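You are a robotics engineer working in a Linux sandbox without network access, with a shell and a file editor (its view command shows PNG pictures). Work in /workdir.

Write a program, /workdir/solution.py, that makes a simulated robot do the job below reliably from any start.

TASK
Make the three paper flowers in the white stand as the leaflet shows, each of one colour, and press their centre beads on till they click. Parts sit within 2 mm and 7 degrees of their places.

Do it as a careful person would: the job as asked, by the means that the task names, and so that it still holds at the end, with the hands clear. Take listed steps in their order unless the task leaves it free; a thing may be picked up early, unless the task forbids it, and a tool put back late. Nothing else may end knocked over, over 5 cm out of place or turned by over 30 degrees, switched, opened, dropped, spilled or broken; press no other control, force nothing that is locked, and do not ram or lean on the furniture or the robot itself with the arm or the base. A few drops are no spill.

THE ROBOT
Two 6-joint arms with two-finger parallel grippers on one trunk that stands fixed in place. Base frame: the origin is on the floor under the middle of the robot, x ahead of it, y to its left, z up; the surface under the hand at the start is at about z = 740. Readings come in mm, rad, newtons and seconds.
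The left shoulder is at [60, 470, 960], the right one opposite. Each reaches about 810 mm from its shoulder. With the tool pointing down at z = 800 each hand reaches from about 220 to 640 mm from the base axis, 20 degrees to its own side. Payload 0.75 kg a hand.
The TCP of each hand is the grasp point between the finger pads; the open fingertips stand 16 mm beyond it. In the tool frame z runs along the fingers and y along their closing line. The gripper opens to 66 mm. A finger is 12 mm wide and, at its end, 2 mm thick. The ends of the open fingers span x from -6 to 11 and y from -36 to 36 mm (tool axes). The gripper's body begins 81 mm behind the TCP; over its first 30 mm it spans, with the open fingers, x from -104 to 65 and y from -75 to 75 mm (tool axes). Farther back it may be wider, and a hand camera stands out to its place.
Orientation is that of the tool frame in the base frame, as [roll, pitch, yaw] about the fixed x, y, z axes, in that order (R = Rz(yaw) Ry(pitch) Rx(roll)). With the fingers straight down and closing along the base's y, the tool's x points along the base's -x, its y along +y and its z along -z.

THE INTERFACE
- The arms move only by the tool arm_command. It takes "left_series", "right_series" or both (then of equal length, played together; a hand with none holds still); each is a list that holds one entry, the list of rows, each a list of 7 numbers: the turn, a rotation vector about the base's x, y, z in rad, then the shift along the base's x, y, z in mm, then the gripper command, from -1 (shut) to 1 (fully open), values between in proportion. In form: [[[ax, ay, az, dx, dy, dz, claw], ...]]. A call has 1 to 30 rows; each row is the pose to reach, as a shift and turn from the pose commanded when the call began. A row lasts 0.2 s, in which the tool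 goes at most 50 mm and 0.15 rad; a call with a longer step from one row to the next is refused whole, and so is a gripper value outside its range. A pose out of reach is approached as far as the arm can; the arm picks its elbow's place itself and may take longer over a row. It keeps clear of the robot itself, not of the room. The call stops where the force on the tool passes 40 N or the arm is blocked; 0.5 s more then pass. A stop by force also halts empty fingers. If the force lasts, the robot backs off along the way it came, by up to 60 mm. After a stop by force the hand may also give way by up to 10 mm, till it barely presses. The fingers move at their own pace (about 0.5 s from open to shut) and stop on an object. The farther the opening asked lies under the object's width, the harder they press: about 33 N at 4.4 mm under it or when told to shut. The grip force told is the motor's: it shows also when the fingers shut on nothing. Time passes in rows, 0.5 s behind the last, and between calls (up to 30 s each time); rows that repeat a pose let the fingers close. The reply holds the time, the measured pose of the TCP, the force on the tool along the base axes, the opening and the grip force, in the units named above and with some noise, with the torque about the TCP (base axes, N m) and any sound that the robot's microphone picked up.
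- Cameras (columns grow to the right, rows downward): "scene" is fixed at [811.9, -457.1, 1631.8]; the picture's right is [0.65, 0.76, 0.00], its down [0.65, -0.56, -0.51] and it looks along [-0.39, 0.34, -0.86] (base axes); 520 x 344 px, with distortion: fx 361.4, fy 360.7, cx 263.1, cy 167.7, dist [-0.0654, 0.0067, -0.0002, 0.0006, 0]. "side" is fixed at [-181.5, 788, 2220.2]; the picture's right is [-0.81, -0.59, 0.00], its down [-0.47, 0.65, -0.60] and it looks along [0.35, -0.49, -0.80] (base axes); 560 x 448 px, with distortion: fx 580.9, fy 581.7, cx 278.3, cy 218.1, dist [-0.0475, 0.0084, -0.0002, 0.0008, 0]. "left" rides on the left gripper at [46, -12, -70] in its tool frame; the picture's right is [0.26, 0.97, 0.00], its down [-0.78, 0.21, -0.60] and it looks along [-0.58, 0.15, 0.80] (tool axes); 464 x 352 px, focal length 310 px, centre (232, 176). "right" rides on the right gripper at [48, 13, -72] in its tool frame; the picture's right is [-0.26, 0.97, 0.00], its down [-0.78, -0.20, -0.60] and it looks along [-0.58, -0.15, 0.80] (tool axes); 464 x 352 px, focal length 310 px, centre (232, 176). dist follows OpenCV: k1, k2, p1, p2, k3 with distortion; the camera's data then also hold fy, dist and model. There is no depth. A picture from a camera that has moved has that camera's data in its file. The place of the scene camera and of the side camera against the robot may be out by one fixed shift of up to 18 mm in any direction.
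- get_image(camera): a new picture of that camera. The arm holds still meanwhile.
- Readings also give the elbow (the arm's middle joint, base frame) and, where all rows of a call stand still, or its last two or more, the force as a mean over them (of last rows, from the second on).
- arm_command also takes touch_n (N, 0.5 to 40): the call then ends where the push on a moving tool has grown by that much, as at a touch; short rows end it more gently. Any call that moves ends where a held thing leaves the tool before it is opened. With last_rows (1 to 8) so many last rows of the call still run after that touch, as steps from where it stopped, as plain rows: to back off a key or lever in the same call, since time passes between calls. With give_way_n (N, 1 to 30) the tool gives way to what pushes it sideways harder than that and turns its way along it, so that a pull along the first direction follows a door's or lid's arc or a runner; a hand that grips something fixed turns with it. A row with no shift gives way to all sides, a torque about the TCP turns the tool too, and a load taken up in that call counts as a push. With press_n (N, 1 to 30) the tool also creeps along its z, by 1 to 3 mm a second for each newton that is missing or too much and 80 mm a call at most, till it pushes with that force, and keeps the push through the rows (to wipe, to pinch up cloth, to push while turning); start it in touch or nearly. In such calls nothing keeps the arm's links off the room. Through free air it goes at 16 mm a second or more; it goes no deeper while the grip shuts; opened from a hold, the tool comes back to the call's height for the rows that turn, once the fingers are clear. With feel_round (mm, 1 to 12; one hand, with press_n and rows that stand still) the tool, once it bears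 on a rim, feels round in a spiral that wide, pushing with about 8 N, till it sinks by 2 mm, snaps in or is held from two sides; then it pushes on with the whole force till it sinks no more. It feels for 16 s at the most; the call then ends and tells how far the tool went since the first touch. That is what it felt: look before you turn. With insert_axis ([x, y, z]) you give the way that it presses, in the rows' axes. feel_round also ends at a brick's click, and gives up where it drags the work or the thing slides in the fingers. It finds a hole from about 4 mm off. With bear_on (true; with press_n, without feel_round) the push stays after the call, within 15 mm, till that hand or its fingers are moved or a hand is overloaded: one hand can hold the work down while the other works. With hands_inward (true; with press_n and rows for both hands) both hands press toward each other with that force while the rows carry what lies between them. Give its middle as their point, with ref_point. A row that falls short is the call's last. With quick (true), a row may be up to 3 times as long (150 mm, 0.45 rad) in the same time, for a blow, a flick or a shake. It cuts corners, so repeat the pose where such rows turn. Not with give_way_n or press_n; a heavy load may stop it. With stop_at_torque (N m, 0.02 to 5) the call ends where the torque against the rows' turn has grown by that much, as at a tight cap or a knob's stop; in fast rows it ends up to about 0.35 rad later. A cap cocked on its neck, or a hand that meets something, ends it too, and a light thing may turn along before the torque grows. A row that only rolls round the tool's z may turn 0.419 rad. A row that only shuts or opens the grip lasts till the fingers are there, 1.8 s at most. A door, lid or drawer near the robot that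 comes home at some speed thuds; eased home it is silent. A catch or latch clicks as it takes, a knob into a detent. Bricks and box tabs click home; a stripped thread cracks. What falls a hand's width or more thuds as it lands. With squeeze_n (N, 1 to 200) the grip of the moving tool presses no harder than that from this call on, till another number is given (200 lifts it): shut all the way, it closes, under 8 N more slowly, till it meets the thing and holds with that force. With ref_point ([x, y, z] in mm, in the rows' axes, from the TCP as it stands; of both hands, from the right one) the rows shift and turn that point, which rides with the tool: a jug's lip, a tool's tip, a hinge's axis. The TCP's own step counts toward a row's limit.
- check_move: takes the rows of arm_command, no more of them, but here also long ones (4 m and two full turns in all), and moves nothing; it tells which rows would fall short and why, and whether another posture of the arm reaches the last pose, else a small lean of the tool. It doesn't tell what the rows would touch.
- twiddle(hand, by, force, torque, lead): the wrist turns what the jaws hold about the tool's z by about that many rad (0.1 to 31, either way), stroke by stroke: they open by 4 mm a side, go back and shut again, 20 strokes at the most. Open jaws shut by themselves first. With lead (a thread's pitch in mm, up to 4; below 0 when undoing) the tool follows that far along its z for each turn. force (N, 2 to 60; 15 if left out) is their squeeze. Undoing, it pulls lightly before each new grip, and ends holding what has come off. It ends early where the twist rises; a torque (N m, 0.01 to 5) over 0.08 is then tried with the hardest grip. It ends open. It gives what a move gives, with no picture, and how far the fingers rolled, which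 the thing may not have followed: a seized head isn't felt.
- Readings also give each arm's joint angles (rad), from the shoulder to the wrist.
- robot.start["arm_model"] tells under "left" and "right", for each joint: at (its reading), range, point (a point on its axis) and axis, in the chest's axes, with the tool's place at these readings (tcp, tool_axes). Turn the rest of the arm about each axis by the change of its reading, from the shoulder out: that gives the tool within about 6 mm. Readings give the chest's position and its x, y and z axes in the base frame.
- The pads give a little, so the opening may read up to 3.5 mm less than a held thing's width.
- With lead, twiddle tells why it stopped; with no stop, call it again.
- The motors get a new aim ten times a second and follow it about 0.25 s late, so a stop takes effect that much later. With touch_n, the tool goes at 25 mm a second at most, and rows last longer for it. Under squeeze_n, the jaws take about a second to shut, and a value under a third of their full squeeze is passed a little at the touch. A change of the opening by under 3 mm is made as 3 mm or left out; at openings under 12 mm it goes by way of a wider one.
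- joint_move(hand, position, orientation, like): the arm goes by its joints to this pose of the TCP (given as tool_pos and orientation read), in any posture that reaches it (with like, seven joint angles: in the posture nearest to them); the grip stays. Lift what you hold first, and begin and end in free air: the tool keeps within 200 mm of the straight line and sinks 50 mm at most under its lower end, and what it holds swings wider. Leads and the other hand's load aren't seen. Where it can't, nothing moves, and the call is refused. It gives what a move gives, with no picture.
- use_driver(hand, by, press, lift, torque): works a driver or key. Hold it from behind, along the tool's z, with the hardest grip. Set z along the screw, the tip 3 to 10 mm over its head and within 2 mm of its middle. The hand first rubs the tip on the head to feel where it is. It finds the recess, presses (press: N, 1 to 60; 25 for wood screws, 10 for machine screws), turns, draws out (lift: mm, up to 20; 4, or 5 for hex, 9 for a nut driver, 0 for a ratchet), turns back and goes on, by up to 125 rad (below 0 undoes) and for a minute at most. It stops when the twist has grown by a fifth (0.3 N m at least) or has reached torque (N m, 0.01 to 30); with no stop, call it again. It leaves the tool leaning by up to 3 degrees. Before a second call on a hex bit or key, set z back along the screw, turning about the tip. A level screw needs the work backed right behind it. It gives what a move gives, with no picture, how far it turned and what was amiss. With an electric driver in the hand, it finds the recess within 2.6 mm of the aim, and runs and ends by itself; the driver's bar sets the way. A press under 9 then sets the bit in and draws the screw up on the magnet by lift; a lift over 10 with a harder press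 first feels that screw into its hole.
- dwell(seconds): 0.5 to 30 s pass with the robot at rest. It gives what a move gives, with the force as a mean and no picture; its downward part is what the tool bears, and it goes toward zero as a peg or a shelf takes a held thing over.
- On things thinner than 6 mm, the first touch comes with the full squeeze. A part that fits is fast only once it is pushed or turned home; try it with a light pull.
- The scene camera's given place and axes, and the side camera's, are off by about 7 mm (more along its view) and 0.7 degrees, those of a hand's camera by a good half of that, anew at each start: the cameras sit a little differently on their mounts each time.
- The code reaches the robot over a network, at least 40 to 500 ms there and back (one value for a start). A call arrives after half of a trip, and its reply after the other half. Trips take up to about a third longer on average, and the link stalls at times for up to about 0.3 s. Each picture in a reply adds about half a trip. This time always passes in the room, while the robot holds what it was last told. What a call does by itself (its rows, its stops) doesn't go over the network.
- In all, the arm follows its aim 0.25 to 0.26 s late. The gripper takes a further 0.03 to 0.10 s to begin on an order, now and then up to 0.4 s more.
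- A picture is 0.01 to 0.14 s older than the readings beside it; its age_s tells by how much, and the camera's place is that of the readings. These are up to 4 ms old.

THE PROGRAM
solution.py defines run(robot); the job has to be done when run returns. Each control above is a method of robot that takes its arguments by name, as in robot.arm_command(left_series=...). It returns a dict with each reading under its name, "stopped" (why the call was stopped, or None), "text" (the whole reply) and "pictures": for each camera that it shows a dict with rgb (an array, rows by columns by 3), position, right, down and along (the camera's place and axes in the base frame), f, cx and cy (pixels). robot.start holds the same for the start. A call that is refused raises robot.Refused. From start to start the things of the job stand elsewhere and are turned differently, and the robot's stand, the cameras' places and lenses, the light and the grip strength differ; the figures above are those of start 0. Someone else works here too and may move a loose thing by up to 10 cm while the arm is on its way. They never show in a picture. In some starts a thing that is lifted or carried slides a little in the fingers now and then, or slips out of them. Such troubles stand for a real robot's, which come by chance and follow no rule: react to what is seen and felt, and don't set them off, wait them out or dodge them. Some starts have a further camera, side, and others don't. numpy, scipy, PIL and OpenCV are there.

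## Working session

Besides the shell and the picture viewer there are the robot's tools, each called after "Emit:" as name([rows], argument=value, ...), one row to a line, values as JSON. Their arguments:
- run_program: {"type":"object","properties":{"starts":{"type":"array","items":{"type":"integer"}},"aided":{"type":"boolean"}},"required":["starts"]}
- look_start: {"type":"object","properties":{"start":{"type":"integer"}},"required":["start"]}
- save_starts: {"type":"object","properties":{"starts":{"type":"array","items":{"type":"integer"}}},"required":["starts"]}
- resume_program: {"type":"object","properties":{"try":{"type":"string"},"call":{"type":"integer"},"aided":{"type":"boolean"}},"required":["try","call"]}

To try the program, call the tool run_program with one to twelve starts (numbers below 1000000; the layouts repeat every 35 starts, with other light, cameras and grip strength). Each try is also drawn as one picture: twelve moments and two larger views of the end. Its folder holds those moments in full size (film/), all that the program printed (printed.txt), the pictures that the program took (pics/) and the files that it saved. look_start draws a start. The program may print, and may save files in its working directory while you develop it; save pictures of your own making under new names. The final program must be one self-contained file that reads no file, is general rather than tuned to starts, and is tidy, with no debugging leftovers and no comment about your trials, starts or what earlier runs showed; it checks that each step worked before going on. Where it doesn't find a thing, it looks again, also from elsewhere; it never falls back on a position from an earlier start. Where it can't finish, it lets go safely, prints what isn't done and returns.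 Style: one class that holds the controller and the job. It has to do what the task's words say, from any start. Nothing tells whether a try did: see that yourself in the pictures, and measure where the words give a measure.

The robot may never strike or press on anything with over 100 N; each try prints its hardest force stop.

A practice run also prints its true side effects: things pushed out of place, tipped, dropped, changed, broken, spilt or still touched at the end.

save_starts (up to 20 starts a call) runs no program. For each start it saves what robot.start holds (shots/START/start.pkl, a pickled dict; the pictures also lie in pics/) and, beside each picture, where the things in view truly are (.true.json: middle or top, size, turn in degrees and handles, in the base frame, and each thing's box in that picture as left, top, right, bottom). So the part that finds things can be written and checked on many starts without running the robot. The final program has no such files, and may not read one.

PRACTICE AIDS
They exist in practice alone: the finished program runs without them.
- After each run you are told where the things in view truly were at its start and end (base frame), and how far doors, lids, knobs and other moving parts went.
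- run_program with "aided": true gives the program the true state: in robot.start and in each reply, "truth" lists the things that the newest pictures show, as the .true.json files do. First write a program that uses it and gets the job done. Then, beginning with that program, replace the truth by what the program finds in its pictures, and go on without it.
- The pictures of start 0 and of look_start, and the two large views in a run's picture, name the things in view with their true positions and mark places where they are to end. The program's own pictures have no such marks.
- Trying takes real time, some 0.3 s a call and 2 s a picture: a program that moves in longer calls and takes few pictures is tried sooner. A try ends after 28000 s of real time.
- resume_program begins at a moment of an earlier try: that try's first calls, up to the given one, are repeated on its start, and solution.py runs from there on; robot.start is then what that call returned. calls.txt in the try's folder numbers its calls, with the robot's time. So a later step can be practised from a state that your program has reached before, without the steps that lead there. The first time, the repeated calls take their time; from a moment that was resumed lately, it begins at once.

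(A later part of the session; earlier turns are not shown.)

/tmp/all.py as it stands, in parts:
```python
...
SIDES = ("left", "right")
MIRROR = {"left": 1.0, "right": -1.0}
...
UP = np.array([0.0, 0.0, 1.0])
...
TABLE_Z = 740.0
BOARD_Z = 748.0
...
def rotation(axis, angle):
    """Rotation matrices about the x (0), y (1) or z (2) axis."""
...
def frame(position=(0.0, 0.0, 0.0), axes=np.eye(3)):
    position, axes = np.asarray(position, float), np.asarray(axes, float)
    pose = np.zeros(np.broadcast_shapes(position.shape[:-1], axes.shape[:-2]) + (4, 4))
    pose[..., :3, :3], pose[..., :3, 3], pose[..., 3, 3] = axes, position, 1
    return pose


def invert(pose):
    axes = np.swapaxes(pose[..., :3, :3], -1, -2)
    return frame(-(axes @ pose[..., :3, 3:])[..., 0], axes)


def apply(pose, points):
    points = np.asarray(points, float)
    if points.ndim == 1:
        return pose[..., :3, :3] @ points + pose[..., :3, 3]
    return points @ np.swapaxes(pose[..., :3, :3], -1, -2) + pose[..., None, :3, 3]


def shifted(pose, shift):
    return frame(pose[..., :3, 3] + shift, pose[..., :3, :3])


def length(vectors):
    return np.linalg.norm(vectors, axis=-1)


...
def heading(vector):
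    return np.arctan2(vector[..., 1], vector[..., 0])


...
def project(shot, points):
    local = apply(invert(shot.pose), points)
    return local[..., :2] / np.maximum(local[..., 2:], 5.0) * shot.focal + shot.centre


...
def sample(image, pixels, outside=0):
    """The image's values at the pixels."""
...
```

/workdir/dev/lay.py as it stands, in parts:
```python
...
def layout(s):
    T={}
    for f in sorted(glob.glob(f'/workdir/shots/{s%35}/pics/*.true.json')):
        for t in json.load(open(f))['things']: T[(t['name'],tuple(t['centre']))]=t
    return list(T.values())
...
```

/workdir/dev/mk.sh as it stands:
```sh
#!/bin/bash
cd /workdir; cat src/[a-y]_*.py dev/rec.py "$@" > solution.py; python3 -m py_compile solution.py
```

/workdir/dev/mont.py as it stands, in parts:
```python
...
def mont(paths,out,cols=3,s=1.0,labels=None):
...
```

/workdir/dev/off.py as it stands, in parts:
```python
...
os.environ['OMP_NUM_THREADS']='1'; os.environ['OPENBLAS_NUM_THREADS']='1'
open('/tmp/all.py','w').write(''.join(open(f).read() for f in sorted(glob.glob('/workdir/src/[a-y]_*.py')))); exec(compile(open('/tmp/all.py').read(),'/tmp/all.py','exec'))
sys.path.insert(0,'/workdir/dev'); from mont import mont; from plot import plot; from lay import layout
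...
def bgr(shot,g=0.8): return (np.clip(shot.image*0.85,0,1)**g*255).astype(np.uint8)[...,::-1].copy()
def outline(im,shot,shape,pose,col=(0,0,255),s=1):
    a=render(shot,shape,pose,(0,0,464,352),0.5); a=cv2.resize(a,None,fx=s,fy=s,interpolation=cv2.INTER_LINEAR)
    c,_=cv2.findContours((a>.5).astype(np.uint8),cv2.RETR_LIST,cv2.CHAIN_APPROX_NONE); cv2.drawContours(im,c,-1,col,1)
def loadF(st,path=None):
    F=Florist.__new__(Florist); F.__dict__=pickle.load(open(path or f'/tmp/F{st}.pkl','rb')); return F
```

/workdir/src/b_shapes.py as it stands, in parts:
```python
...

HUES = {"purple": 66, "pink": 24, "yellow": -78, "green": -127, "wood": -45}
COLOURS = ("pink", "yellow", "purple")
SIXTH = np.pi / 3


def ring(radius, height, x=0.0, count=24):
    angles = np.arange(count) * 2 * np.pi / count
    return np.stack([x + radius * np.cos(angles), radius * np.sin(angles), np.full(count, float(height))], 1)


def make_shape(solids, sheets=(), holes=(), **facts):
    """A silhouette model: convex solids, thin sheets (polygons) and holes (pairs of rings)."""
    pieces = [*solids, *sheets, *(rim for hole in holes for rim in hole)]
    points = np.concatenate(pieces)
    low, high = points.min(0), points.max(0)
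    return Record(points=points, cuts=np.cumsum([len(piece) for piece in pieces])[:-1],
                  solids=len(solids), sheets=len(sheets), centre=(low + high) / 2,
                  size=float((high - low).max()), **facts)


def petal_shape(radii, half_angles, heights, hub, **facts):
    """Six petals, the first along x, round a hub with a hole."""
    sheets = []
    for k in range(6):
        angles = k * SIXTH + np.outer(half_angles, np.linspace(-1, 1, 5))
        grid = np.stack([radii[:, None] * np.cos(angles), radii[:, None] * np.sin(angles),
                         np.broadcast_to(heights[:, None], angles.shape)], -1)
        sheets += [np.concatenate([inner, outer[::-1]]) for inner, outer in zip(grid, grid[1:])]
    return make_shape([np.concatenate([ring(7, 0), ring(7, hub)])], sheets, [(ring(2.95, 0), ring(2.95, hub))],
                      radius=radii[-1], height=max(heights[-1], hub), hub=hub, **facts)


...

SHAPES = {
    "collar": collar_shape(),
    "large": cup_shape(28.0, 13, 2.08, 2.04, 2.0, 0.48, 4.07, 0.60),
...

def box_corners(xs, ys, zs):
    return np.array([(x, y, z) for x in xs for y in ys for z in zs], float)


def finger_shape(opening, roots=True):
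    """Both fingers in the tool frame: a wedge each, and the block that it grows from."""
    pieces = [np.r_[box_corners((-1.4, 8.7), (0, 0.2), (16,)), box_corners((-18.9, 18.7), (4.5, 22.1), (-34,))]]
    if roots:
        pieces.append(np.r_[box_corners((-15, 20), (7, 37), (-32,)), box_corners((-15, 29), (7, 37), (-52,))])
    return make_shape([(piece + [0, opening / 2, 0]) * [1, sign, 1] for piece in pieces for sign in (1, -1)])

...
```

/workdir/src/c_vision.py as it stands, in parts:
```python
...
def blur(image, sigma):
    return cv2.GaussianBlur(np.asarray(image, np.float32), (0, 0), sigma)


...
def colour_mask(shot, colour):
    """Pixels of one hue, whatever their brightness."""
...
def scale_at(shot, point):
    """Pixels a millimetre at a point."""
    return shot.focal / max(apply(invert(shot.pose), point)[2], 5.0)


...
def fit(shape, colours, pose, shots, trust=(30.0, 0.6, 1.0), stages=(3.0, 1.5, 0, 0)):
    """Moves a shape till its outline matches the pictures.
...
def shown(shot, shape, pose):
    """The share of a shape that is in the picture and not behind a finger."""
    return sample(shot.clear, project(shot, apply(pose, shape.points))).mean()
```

View /workdir/view/a.png

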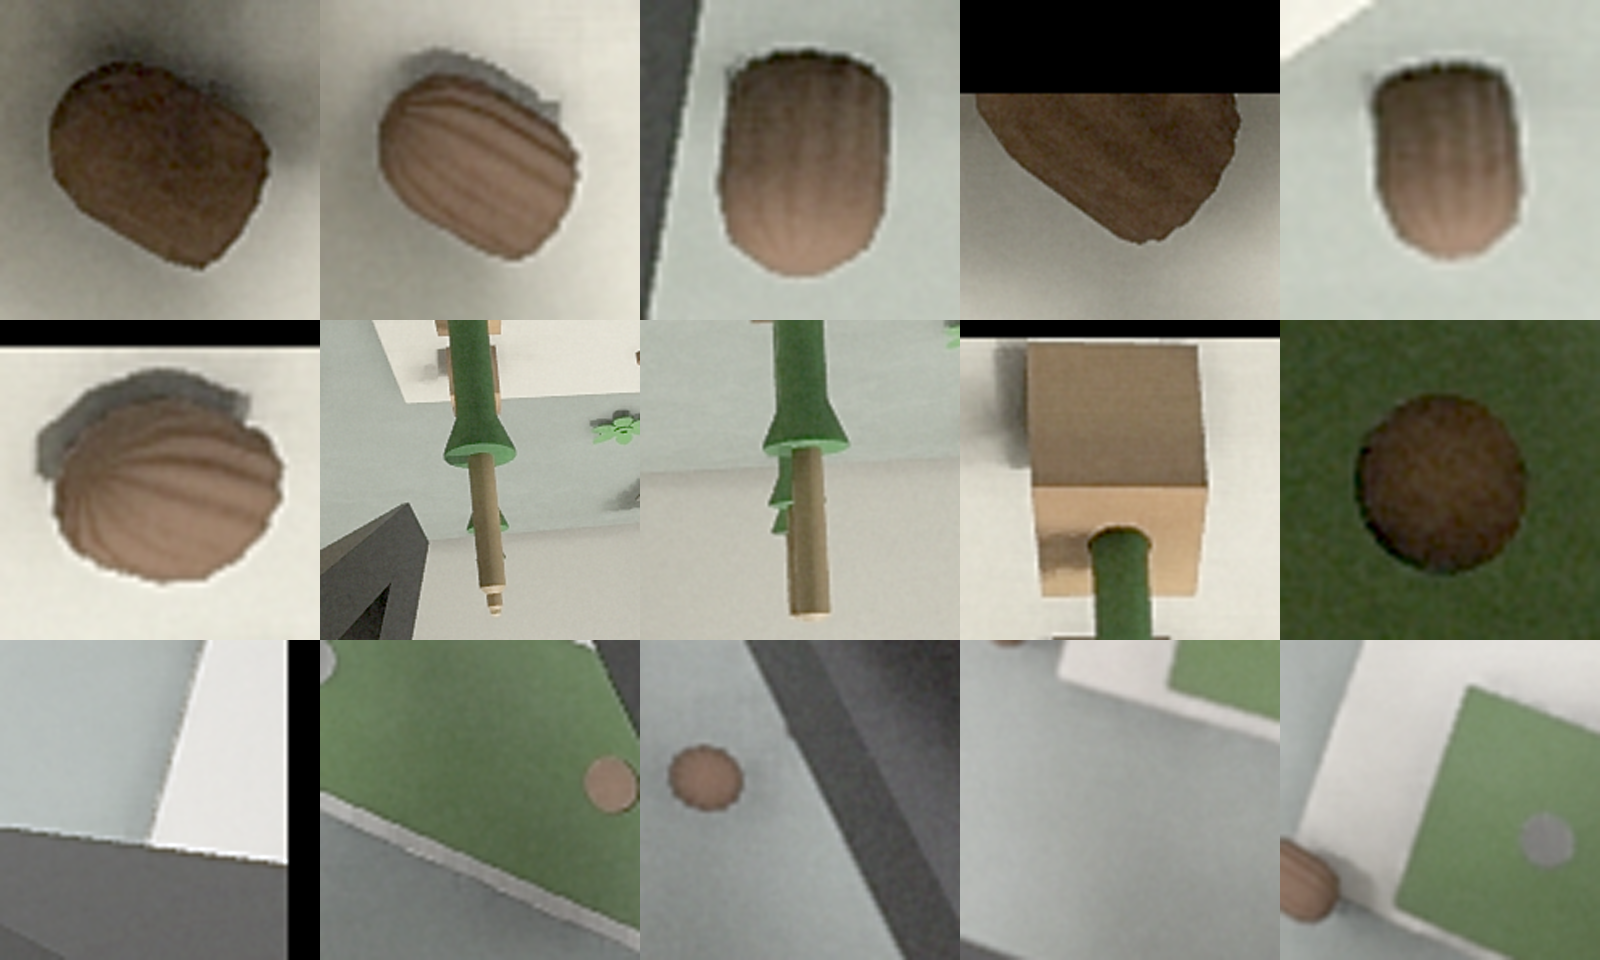

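```bash
cd /workdir; python3 - <<'E'
s=open('src/b_shapes.py').read()
a=s.index('def ring('); b=s.index('def make_shape(')
s=s[:a]+'''def ring(radius, height, x=0.0, count=24):
    angles = np.arange(count) * 2 * np.pi / count
    return np.stack([x + radius * np.cos(angles), radius * np.sin(angles), np.full(count, float(height))], 1)


def rings(*profile):
    return np.concatenate([ring(radius, height) for radius, height in profile])


def box_corners(xs, ys, zs):
    return np.array([(x, y, z) for x in xs for y in ys for z in zs], float)


def balls(points, radius):
    return np.c_[points, np.full(len(points), float(radius))]


'''+s[b:]
s=s.replace('''def box_corners(xs, ys, zs):
    return np.array([(x, y, z) for x in xs for y in ys for z in zs], float)


def finger_shape''','def finger_shape')
s=s.replace('''    """A silhouette model: convex solids, thin sheets (polygons) and holes (pairs of rings)."""''','''    """A silhouette model: convex solids, thin sheets (polygons) and holes (pairs of rings).

    Its balls (x, y, z, radius), given among the facts, stand for it as an obstacle.
    """''')
s=s.replace('''    return make_shape([np.concatenate([ring(7, 0), ring(7, hub)])], sheets, [(ring(2.95, 0), ring(2.95, hub))],
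                      radius=radii[-1], height=max(heights[-1], hub), hub=hub, **facts)''','''    body = np.r_[balls(ring(radii[-1] - 2, heights[-1] - 2, count=30), 2),
                 balls(ring(radii[4] - 2, heights[4] - 1, count=18), 2), balls(ring(4, 3, count=3), 3)]
    return make_shape([rings((7, 0), (7, hub))], sheets, [(ring(2.95, 0), ring(2.95, hub))],
                      radius=radii[-1], height=max(heights[-1], hub), hub=hub, balls=body)''').replace('heights, hub, **facts):','heights, hub):')
s=s.replace('''SHAPES = {
''','''def bead_shape(radius=7.5, waist=11.0, height=19.0):
    dome = [(radius * np.cos(a), waist + (height - waist) * np.sin(a)) for a in np.linspace(0, 1.45, 7)]
    return make_shape([rings((radius - 0.5, 0), (radius, 0.6), *dome)], radius=radius, height=height,
                      balls=balls(box_corners([0], [0], [6.5, 11.5]), 8))


def stem_shape(neck=90.0, shoulder=99.0):
    solids = [rings((3.5, 0), (3.5, neck)), rings((3.5, neck), (7, shoulder - 0.8), (7, shoulder)),
              rings((2.5, shoulder), (2.5, STEM - 0.6), (1.9, STEM))]
    body = np.r_[balls(box_corners([0], [0], np.arange(3, STEM, 6)), 3.7), [[0, 0, shoulder - 3, 7]]]
    return make_shape(solids, radius=3.5, height=STEM, balls=body)


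def card_shape():
    holes = [(ring(5.5, 0, x), ring(5.5, 3, x)) for x in (-PITCH, 0, PITCH)]
    return make_shape([box_corners((-98, 98), (-27, 27), (0, 3))], holes=holes, radius=27.0, height=3.0,
                      balls=balls(box_corners(np.linspace(-95, 95, 25), np.linspace(-24, 24, 5), [0]), 3.5))


def stand_shape():
    """The stand, with its origin in the middle of its top."""
    xs, ys, zs = np.linspace(-101, 101, 26), np.linspace(-30, 30, 9), (-4, -16, -28, -40)
    body = np.r_[box_corners(xs, ys[[0, -1]], zs), box_corners(xs[[0, -1]], ys[1:-1], zs), box_corners(xs[1:-1:2], ys[2:-2:2], [-4])]
    return make_shape([box_corners((-105, 105), (-34, 34), (-1, 0))], balls=balls(body, 4.5))


SHAPES = {
    "stand": stand_shape(),
    "card": card_shape(),
    "stem": stem_shape(),
    "bead": bead_shape(),
''')
s=s.replace('''SIXTH = np.pi / 3
''','''SIXTH = np.pi / 3
STAND_Z = 787.0
CARD_Z = 756.0
PITCH = 66.0
STEM = 126.0
''')
open('src/b_shapes.py','w').write(s)
E
cat > src/c_vision2.py <<'E'


# ---------------------------------------------------------------- finding things

# The table is mapped on a level grid, with x along the rows and y along the columns.
CELL = 2.0
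GRID = np.stack(np.meshgrid(np.arange(200, 841, CELL), np.arange(-560, 561, CELL), indexing="ij"), -1)


def from_above(shots, picture_of, height):
    """What each picture shows at the grid's points at one height; NaN where it doesn't show them."""
    views = []
    for shot in shots:
        to_world = np.array([[0, CELL, GRID[0, 0, 0]], [CELL, 0, GRID[0, 0, 1]], [0, 0, height], [0, 0, 1]])
        lens = np.array([[shot.focal, 0, shot.centre[0]], [0, shot.focal, shot.centre[1]], [0, 0, 1]])
        picture = np.where(shot.clear, picture_of(shot), np.nan).astype(np.float32)
        views.append(cv2.warpPerspective(picture, lens @ invert(shot.pose)[:3] @ to_world, GRID.shape[1::-1],
                                         flags=cv2.WARP_INVERSE_MAP | cv2.INTER_LINEAR, borderValue=np.nan))
    return np.array(views)


def mean_view(shots, picture_of, height):
    """The mean of the views from above; it fades to zero where few pictures see."""
    views = from_above(shots, picture_of, height)
    return (np.nansum(views, 0) / (np.isfinite(views).sum(0) + 0.25)).astype(np.float32)


def votes(shots, colour, height):
    return mean_view(shots, lambda shot: colour_mask(shot, colour), height)


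def edge_view(shots, height):
    """The slopes, along x and y, of how much the table looks like white board."""
    def whiteness(shot):
        logs = np.log(blur(shot.image, 1.0) + 0.03)
        return logs[..., 0] - 0.5 * logs[..., 1]

    views = from_above(shots, whiteness, height)
    slopes = [np.clip(np.gradient(views, axis=axis), -0.05, 0.05) / 0.05 for axis in (1, 2)]
    return [(np.nansum(slope, 0) / (np.isfinite(slope).sum(0) + 0.5)).astype(np.float32) for slope in slopes]


def best_match(maps, pattern, reach, angles, allowed=True):
    """The level pose at which a pattern, a function of its own coordinates and its angle, fits the maps best."""
    steps = np.arange(-(reach // CELL), reach // CELL + 1) * CELL
    offsets = np.stack(np.meshgrid(steps, steps, indexing="ij"), -1)

    def attempt(angle):
        kernels = pattern(*np.moveaxis(offsets @ rotation(2, angle)[:2, :2], -1, 0), angle)
        score = sum(cv2.filter2D(values, -1, np.float32(kernel), borderType=cv2.BORDER_CONSTANT)
                    for values, kernel in zip(maps, kernels))
        cell = np.unravel_index(np.argmax(np.where(allowed, score, -np.inf)), score.shape)
        return score[cell], angle, cell

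    coarse = max(map(attempt, angles))[1]
    score, angle, cell = max(map(attempt, coarse + (angles[1] - angles[0]) * np.linspace(-0.6, 0.6, 7)))
    return score, frame([*GRID[cell], 0], rotation(2, angle))


def outline_pattern(half_u, half_v):
    """The inward slopes along the edges of a bright rectangle."""
    def pattern(u, v, angle):
        along_u = -np.sign(u) * np.exp(-((np.abs(u) - half_u) / 3) ** 2) * (np.abs(v) < half_v)
        along_v = -np.sign(v) * np.exp(-((np.abs(v) - half_v) / 3) ** 2) * (np.abs(u) < half_u)
        total = np.abs(along_u).sum() + np.abs(along_v).sum()
        return np.tensordot(rotation(2, angle)[:2, :2], [along_u, along_v], 1) / total
    return pattern


def card_pattern(u, v, _):
    beyond = np.maximum(np.abs(u) - 98, np.abs(v) - 27)
    inside, border = beyond < 0, (beyond > 0) & (beyond < 6)
    return [inside / inside.sum() - 0.5 * border / border.sum()]


def find_boards(shots):
    slopes, angles = edge_view(shots, BOARD_Z), np.radians(np.arange(-15, 16, 1.5))
    found = [best_match(slopes, outline_pattern(*BOARD_HALF), 190, angles, GRID[..., 1] * MIRROR[side] > 100)
             for side in SIDES]
    return [pose for score, pose in found if score > 0.15]


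def find_easel(shots):
    """The middle of the leaflet's lower edge, with x pointing into it."""
    def pattern(u, v, angle):
        edge = np.exp(-(u / 4) ** 2) * (np.abs(v) < 205)
        return np.multiply.outer([np.cos(angle), np.sin(angle)], edge / edge.sum())

    allowed = (GRID[..., 0] > 600) & (np.abs(GRID[..., 1]) < 200)
    return best_match(edge_view(shots, TABLE_Z + 3), pattern, 210, np.radians(np.arange(-30, 31, 1.5)), allowed)[1]


def find_card(shots, height, allowed=True):
    """The pose of the card's upper face if it lies level at that height, else None."""
    score, pose = best_match([votes(shots, "green", height)], card_pattern, 112, np.radians(np.arange(0, 180, 4)), allowed)
    return shifted(pose, height * UP) if score > 0.45 else None


def dots(shot, size):
    """How much darker each pixel is than its surroundings, for spots up to a size in pixels."""
    grey = blur(shot.image.mean(2), 0.7)
    around = cv2.morphologyEx(grey, cv2.MORPH_CLOSE, cv2.getStructuringElement(cv2.MORPH_ELLIPSE, (size | 1,) * 2))
    return 1 - grey / (around + 1e-3)


def find_bare_stand(shots, allowed):
    """The stand by its three holes and its outline."""
    def holes(shot):
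        return dots(shot, int(16 * shot.focal / (shot.pose[2, 3] - STAND_Z)))

    def pattern(u, v, angle):
        spots = sum(np.exp(-((u - k * PITCH) ** 2 + v ** 2) / 3 ** 2) for k in (-1, 0, 1))
        plain = (np.abs(u) < 95) & (np.abs(v) < 22)
        return [spots / spots.sum() - 3 * plain / plain.sum(), *outline_pattern(105, 34)(u, v, angle)]

    maps = [mean_view(shots, holes, STAND_Z - 3), *edge_view(shots, STAND_Z)]
    score, pose = best_match(maps, pattern, 116, np.radians(np.arange(0, 180, 3)), allowed)
    return shifted(pose, STAND_Z * UP) if score > 0.35 else None


def peaks(values, least, apart, most):
    """The places of a map's highest peaks."""
    values, places = values.copy(), []
    while values.max() > least and len(places) < most:
        places.append(GRID[np.unravel_index(np.argmax(values), values.shape)])
        values[length(GRID - places[-1]) < apart] = 0
    return places


def best_views(shots, shape, pose, count=3):
    """The pictures that show the most of a shape, largest."""
    worth = [shown(shot, shape, pose) ** 4 * scale_at(shot, pose[:3, 3]) for shot in shots]
    return [shots[k] for k in np.argsort(worth)[::-1][:count] if shown(shots[k], shape, pose) > 0.5]


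def resting(shape, place, axes):
    """The pose of a shape with its middle over a place and its lowest point at about the boards' height."""
    pose = frame([*place, 0] - axes @ shape.centre, axes)
    return shifted(pose, (BOARD_Z - 3 - lowest(shape, pose)) * UP)


def lowest(shape, pose):
    return apply(pose, shape.points)[:, 2].min()


def fit_loose(kind, colour, place, shots):
    """The best fit, as (miss, pose), of a part that lies on the table near a place, any way round."""
    shape, quarters = SHAPES[kind], np.arange(4) * np.pi / 2
    if kind == "bead":
        rounds = [[np.eye(3), *(rotation(2, quarters + 0.4) @ rotation(1, np.pi / 2))]]
    elif kind == "stem":
        rounds = [rotation(2, np.arange(16) * np.pi / 8) @ rotation(1, np.pi / 2)]
    else:
        spins = rotation(2, np.array([0, 1, 2]) * SIXTH / 3)
        rounds = [spins, [rotation(2, a) @ rotation(1, 0.6) @ spin for a in quarters for spin in spins[:2]],
                  spins @ rotation(1, np.pi)]
    views = best_views(shots, shape, resting(shape, place, np.eye(3)))
    best = 9.0, None
    for guesses in rounds:
        if not views or best[0] < 0.07 or 0.7 < best[0] < 9:
            break
        trust = (8.0, 0.6, 1e-3 if kind in ("bead", "stem") else 1.0)
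        tries = [fit(shape, PAINT.get(kind, [colour]), resting(shape, place, axes), views, trust, (2.5,))
                 for axes in guesses]
        for pose, _ in sorted(tries, key=lambda attempt: attempt[1])[:2]:
            pose, miss = fit(shape, PAINT.get(kind, [colour]), pose, views, trust, (1.2, 0))
            if miss < best[0] and TABLE_Z - 7 < lowest(shape, pose) < BOARD_Z + 14:
                best = miss, pose
    return best


def find_petals(shots, colour, kinds, allowed):
    """Cups or collars of one colour, as (miss, kind, pose)."""
    found, seen = [], blur(votes(shots, colour, BOARD_Z + 4) * allowed, 9 / CELL)
    for place in peaks(seen, 0.2, 30, 5):
        miss, pose, kind = min(((*fit_loose(kind, colour, place, shots), kind) for kind in kinds), key=lambda f: f[0])
        if miss < 0.3 and all(length(pose[:3, 3] - other[:3, 3]) > 12 for _, _, other in found):
            found.append((miss, kind, pose))
    return found


def find_beads(shots, allowed):
    seen = mean_view(shots, lambda shot: colour_mask(shot, "bead"), BOARD_Z + 3) * allowed
    fits = [fit_loose("bead", "bead", place, shots) for place in peaks(blur(seen, 2) - blur(seen, 9), 0.2, 13, 6)]
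    return [(miss, "bead", pose) for miss, pose in fits if miss < 0.3]


def find_standing_stems(shots, allowed):
    """Stems that stand in their blocks."""
    layers = [votes(shots, "green", BOARD_Z + height) for height in (35, 50, 65, 80, 92)]
    found, shape = [], SHAPES["stem"]
    for place in peaks(blur(np.mean(layers, 0) + np.min(layers, 0), 1.0) / 2 * allowed, 0.35, 25, 4):
        guess = frame([*place, BOARD_Z])
        pose, miss = fit(shape, PAINT["stem"], guess, best_views(shots, shape, guess, 4), (3.0, 0.02, 1e-3), (1.5, 1.0))
        if miss < 1.0:
            found.append((miss, "stem", pose))
    return found
E
python3 - <<'E'
s=open('/workdir/src/b_shapes.py').read()
s=s.replace('"wood": -45}','"wood": -45, "bead": -38}\nPAINT = {"stem": ["green", "wood"]}').replace('CARD_Z = 756.0\n','CARD_Z = 756.0\nBOARD_HALF = (140.0, 125.0)\n')
open('/workdir/src/b_shapes.py','w').write(s)
E
mv src/c_vision.py src/c1_vision.py; mv src/c_vision2.py src/c2_find.py; sed -i 's#\[a-y\]_\*\.py#[a-y]*.py#' dev/off.py dev/mk.sh
cat > dev/t12.py <<'E'
exec(open('/workdir/dev/off.py').read())
ims=[]
def cell(p): return (int((p[1]+560)/2),int((p[0]-200)/2))
for st in map(int,sys.argv[1:]):
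    F=loadF(st); sh=F.overview; t0=time.time(); L=layout(st)
    B=find_boards(sh); E=find_easel(sh); t1=time.time(); ok=apply(invert(E),np.dstack([GRID,GRID[...,:1]]))[...,0]<-5
    C=find_card(sh,759); S=find_bare_stand(sh,ok); t2=time.time()
    f=lambda T:None if T is None else (T[:2,3].round().tolist(),round(np.degrees(heading(T[:,0])),1))
    print(st,'boards',[f(b) for b in B],'easel',f(E),'card',f(C),'stand',f(S),'true',[(t['centre'][:2],t['yaw']) for t in L[:2]],'%.1f %.1f'%(t1-t0,t2-t1))
    ST=find_standing_stems(sh,ok); print('   stems',[(round(m,2),T[:3,3].round(1).tolist()) for m,k,T in ST],time.time()-t2)
    im=np.dstack([mean_view(sh,lambda s:s.image[...,k],746) for k in(2,1,0)]); im=(np.clip(im,0,1)*255).astype(np.uint8).copy()
    for T,hs in [(b,BOARD_HALF) for b in B]+[(E,(1,205)),(C,(98,27)),(S,(105,34))]:
        if T is not None: cv2.polylines(im,[np.array([cell(apply(T,[a*hs[0],b*hs[1],0])) for a,b in((1,1),(1,-1),(-1,-1),(-1,1))])],True,(0,0,255))
    ims.append(im[::-1,::-1].copy())
mont(ims,'view/a%s.png'%sys.argv[1],3,1.0)
E
python3 dev/t12.py 0 1 3 5 8 > /tmp/v1.txt 2>&1 & python3 dev/t12.py 13 14 18 26 33 > /tmp/v2.txt 2>&1; wait; cat /tmp/v1.txt /tmp/v2.txt
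```

```text
0 boards [([490.0, 252.0], np.float64(-3.6)), ([484.0, -302.0], np.float64(0.0))] easel ([722.0, 0.0], np.float64(2.1)) card ([376.0, -302.0], np.float64(89.6)) stand ([452.0, -32.0], np.float64(93.6)) true [([457.0, -30.0], -87.0), ([382.0, -300.0], -90.0)] 2.5 3.5
   stems [(np.float32(0.76), [362.5, -208.4, 752.4]), (np.float32(0.97), [370.5, -236.6, 748.5])] 0.5455801486968994
1 boards [([444.0, 346.0], np.float64(-0.6)), ([438.0, -204.0], np.float64(-0.3))] easel ([680.0, 88.0], np.float64(-10.8)) card ([330.0, -204.0], np.float64(90.4)) stand ([432.0, 76.0], np.float64(90.0)) true [([431.0, 81.0], -89.0), ([332.0, -200.0], -90.0)] 2.4 3.6
   stems [(np.float32(0.83), [340.9, -140.1, 740.0]), (np.float32(0.73), [343.3, -113.2, 752.6])] 0.5007357597351074
3 boards [([488.0, 254.0], np.float64(0.6)), ([462.0, -302.0], np.float64(0.3))] easel ([726.0, -38.0], np.float64(10.2)) card ([354.0, -302.0], np.float64(90.4)) stand ([484.0, 6.0], np.float64(164.4)) true [([483.0, 3.0], 164.0), ([352.0, -304.0], -90.0)] 2.9 3.9
   stems [] 0.5062861442565918
5 boards [([442.0, 248.0], np.float64(-0.3)), ([438.0, -302.0], np.float64(0.0))] easel ([658.0, -36.0], np.float64(-7.2)) card ([332.0, -302.0], np.float64(89.6)) stand ([484.0, -34.0], np.float64(174.6)) true [([483.0, -32.0], -5.0), ([332.0, -300.0], -90.0)] 2.6 3.6
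   stems [(np.float32(0.97), [343.5, -274.5, 741.5]), (np.float32(0.45), [398.1, -382.9, 747.8])] 0.6489739418029785
8 boards [([494.0, 244.0], np.float64(-0.6)), ([488.0, -304.0], np.float64(-0.3))] easel ([734.0, -26.0], np.float64(-8.4)) card ([382.0, -302.0], np.float64(90.4)) stand ([498.0, -26.0], np.float64(69.0)) true [([497.0, -19.0], 70.0), ([382.0, -300.0], -90.0)] 3.1 4.7
   stems [(np.float32(0.53), [447.7, -384.7, 748.1]), (np.float32(1.0), [395.7, -341.7, 740.8])] 0.7233343124389648
13 boards [([484.0, 202.0], np.float64(0.3)), ([474.0, -352.0], np.float64(0.6))] easel ([722.0, -86.0], np.float64(6.3)) card ([366.0, -354.0], np.float64(90.4)) stand ([476.0, -74.0], np.float64(90.0)) true [([480.0, -75.0], -90.0), ([371.0, -353.0], -90.0)] 3.2 4.5
   stems [(np.float32(0.87), [386.7, -357.3, 744.9])] 0.4407362937927246
14 boards [([438.0, 350.0], np.float64(0.3)), ([438.0, -200.0], np.float64(0.0))] easel ([656.0, 72.0], np.float64(10.8)) card ([332.0, -202.0], np.float64(89.6)) stand ([464.0, 80.0], np.float64(156.0)) true [([466.0, 80.0], -24.0), ([332.0, -200.0], -90.0)] 2.4 3.6
   stems [(np.float32(0.99), [339.3, -161.8, 744.7]), (np.float32(0.88), [341.6, -195.0, 742.1]), (np.float32(0.89), [340.5, -134.7, 745.8])] 0.5276305675506592
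18 boards [([488.0, 354.0], np.float64(0.0)), ([488.0, -198.0], np.float64(0.0))] easel ([710.0, 134.0], np.float64(-10.5)) card ([380.0, -198.0], np.float64(90.4)) stand ([496.0, 82.0], np.float64(46.8)) true [([496.0, 79.0], 47.0), ([382.0, -200.0], -90.0)] 2.5 3.6
   stems [(np.float32(0.91), [376.2, -155.9, 740.5]), (np.float32(0.9), [375.0, -136.2, 738.9])] 0.5466187000274658
26 boards [([504.0, 352.0], np.float64(-3.3)), ([486.0, -206.0], np.float64(0.0))] easel ([744.0, 104.0], np.float64(-5.4)) card ([378.0, -206.0], np.float64(90.4)) stand ([430.0, 102.0], np.float64(3.0)) true [([422.0, 105.0], -177.0), ([374.0, -203.0], -89.0)] 2.5 3.6
   stems [(np.float32(0.93), [370.5, -144.2, 740.0]), (np.float32(0.74), [371.2, -113.8, 738.4]), (np.float32(0.9), [369.0, -168.8, 748.4])] 0.5096781253814697
33 boards [([432.0, 354.0], np.float64(0.3)), ([434.0, -196.0], np.float64(0.3))] easel ([644.0, 84.0], np.float64(2.1)) card ([326.0, -198.0], np.float64(90.4)) stand ([464.0, 110.0], np.float64(141.6)) true [([470.0, 105.0], -39.0), ([332.0, -200.0], -90.0)] 2.5 3.6
   stems [(np.float32(0.94), [335.0, -133.9, 747.1]), (np.float32(0.95), [334.8, -157.5, 742.0]), (np.float32(0.77), [337.3, -196.6, 735.7])] 0.5058515071868896
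```

```bash
cd /workdir; python3 - <<'E'
exec(open('/workdir/dev/off.py').read())
ims=[]
for st in (0,1,13,33):
    F=loadF(st); L=layout(st); P=np.array([t['centre'] for t in L if 'stem' in t['name']])
    sh=sorted(F.overview,key=lambda s:-sample(s.clear,project(s,P)).sum()*scale_at(s,P[1]))[:3]
    for s in sh:
        im=bgr(s); m=im.copy(); m[colour_mask(s,'green')]=(0,255,0); m[colour_mask(s,'wood')]=(0,128,255); m[colour_mask(s,'bead')&~colour_mask(s,'wood')]=(255,0,0); m[colour_mask(s,'yellow')]=(0,255,255)
        ims.append(cv2.addWeighted(im,.5,m,.5,0))
    V=np.mean([votes(F.overview,'green',748+h) for h in (35,50,65,80,92)],0); ims.append(cv2.resize(np.dstack([(V[50:226,20:252]*255).astype(np.uint8)]*3),None,fx=2,fy=2))
mont(ims,'view/a.png',4)
E
```

```text
(no output)
```

View /workdir/view/a.png

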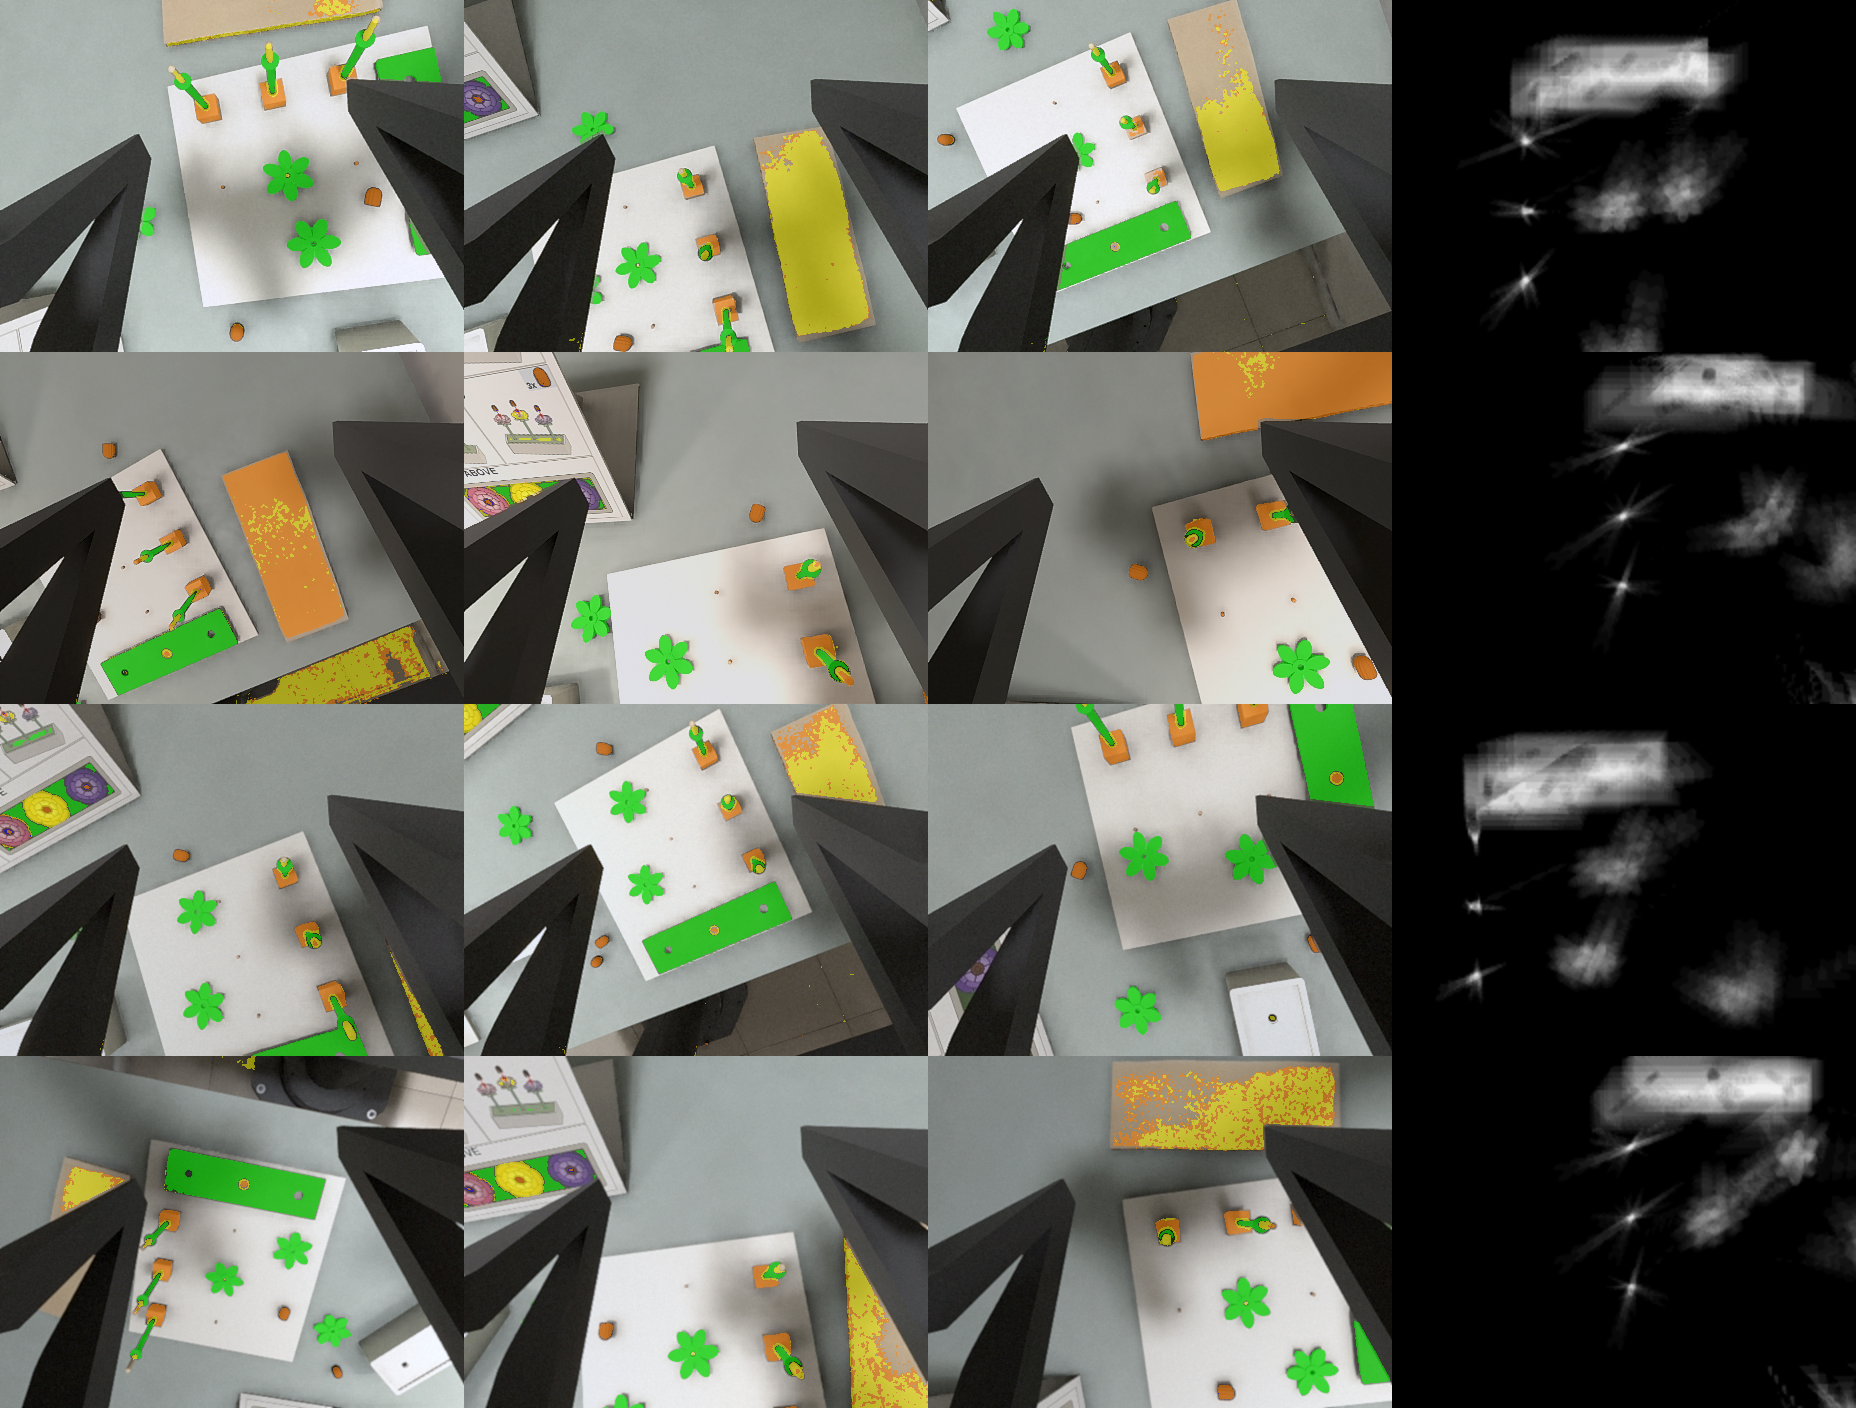

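```bash
cd /workdir; python3 - <<'E'
exec(open('/workdir/dev/off.py').read())
R={}
for st in (0,1,3,5,8,13,14,18,26,33):
    F=loadF(st); L=layout(st); sh=F.overview
    M=np.dstack([np.nanmedian(from_above(sh,lambda s:s.image[...,k],752),0) for k in range(3)])+.015
    a,b=np.log(M[...,0]/M[...,1]),np.log(M[...,2]/M[...,1]); S=np.hypot(a,b); H=np.degrees(np.arctan2(b,a)); o=[]
    for t in L:
        if 'cup' in t['name'] or 'collar' in t['name']:
            w=(length(GRID-t['centre'][:2])<t['size'][0]*.4)&(S>.12); h=np.median(H[w]); c='purple' if h>45 else 'pink' if h>0 else 'yellow' if h>-100 else 'green'
            R.setdefault((c,t['name'].split()[0]),[]).append((h,np.median(S[w]),np.median(M[w].max(1))))
    card=[t for t in L if 'card' in t['name']][0]['centre']; w=length(GRID-card[:2]-[0,30])<15; R.setdefault(('card',''),[]).append((np.median(H[w]),np.median(S[w]),np.median(M[w].max(1))))
    m=((H>-65)&(H<-10)&(S>.2)).astype(np.uint8); n,lab,stt,cen=cv2.connectedComponentsWithStats(m); P=np.array([t['centre'][:2] for t in L if 'stem' in t['name']])
    for k in range(1,n):
        p=np.array([200+2*cen[k][1],-560+2*cen[k][0]]); A=stt[k][4]*4; w=lab==k
        if p[0]<280 or p[0]>750 or A<120: continue
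        nm='cardboard' if A>5000 else 'block' if length(P-p).min()<15 else 'bead' if A<400 and p[1]<50 else None
        if nm: R.setdefault((nm,''),[]).append((np.median(H[w]),np.median(S[w]),np.median(M[w].max(1))))
for k in sorted(R): v=np.array(R[k]); print(k,len(v),'hue',np.percentile(v[:,0],[0,50,100]).round(),'S',np.percentile(v[:,1],[0,50,100]),'V',np.percentile(v[:,2],[0,50,100]))
E
```

```text
('bead', '') 37 hue [-56. -39. -36.] S [0.32 0.4  0.47] V [0.33 0.42 0.63]
('block', '') 30 hue [-54. -49. -46.] S [0.29 0.36 0.42] V [0.38 0.5  0.68]
('card', '') 10 hue [-121. -120. -113.] S [0.49 0.56 0.59] V [0.33 0.39 0.5 ]
('cardboard', '') 10 hue [-63. -59. -54.] S [0.25 0.28 0.31] V [0.58 0.65 0.74]
('green', 'leaf') 30 hue [-131. -129. -124.] S [0.63 0.71 0.74] V [0.5  0.64 0.71]
('pink', 'large') 10 hue [17. 24. 25.] S [0.65 0.69 0.73] V [0.79 0.87 0.99]
('pink', 'middle') 10 hue [13. 23. 24.] S [0.37 0.45 0.46] V [0.83 0.9  1.  ]
('pink', 'small') 10 hue [10. 26. 29.] S [0.25 0.26 0.28] V [0.73 0.85 0.88]
('purple', 'large') 10 hue [61. 68. 69.] S [0.65 0.69 0.72] V [0.48 0.61 0.66]
('purple', 'middle') 10 hue [56. 67. 68.] S [0.47 0.54 0.58] V [0.71 0.75 0.77]
('yellow', 'large') 10 hue [-77. -76. -74.] S [0.88 0.94 1.03] V [0.82 0.88 0.99]
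('yellow', 'middle') 10 hue [-80. -79. -77.] S [0.67 0.79 0.85] V [0.81 0.9  0.96]
('yellow', 'small') 10 hue [-80. -79. -76.] S [0.4  0.42 0.46] V [0.79 0.82 0.93]<stdin>:5: RuntimeWarning: All-NaN slice encountered
```

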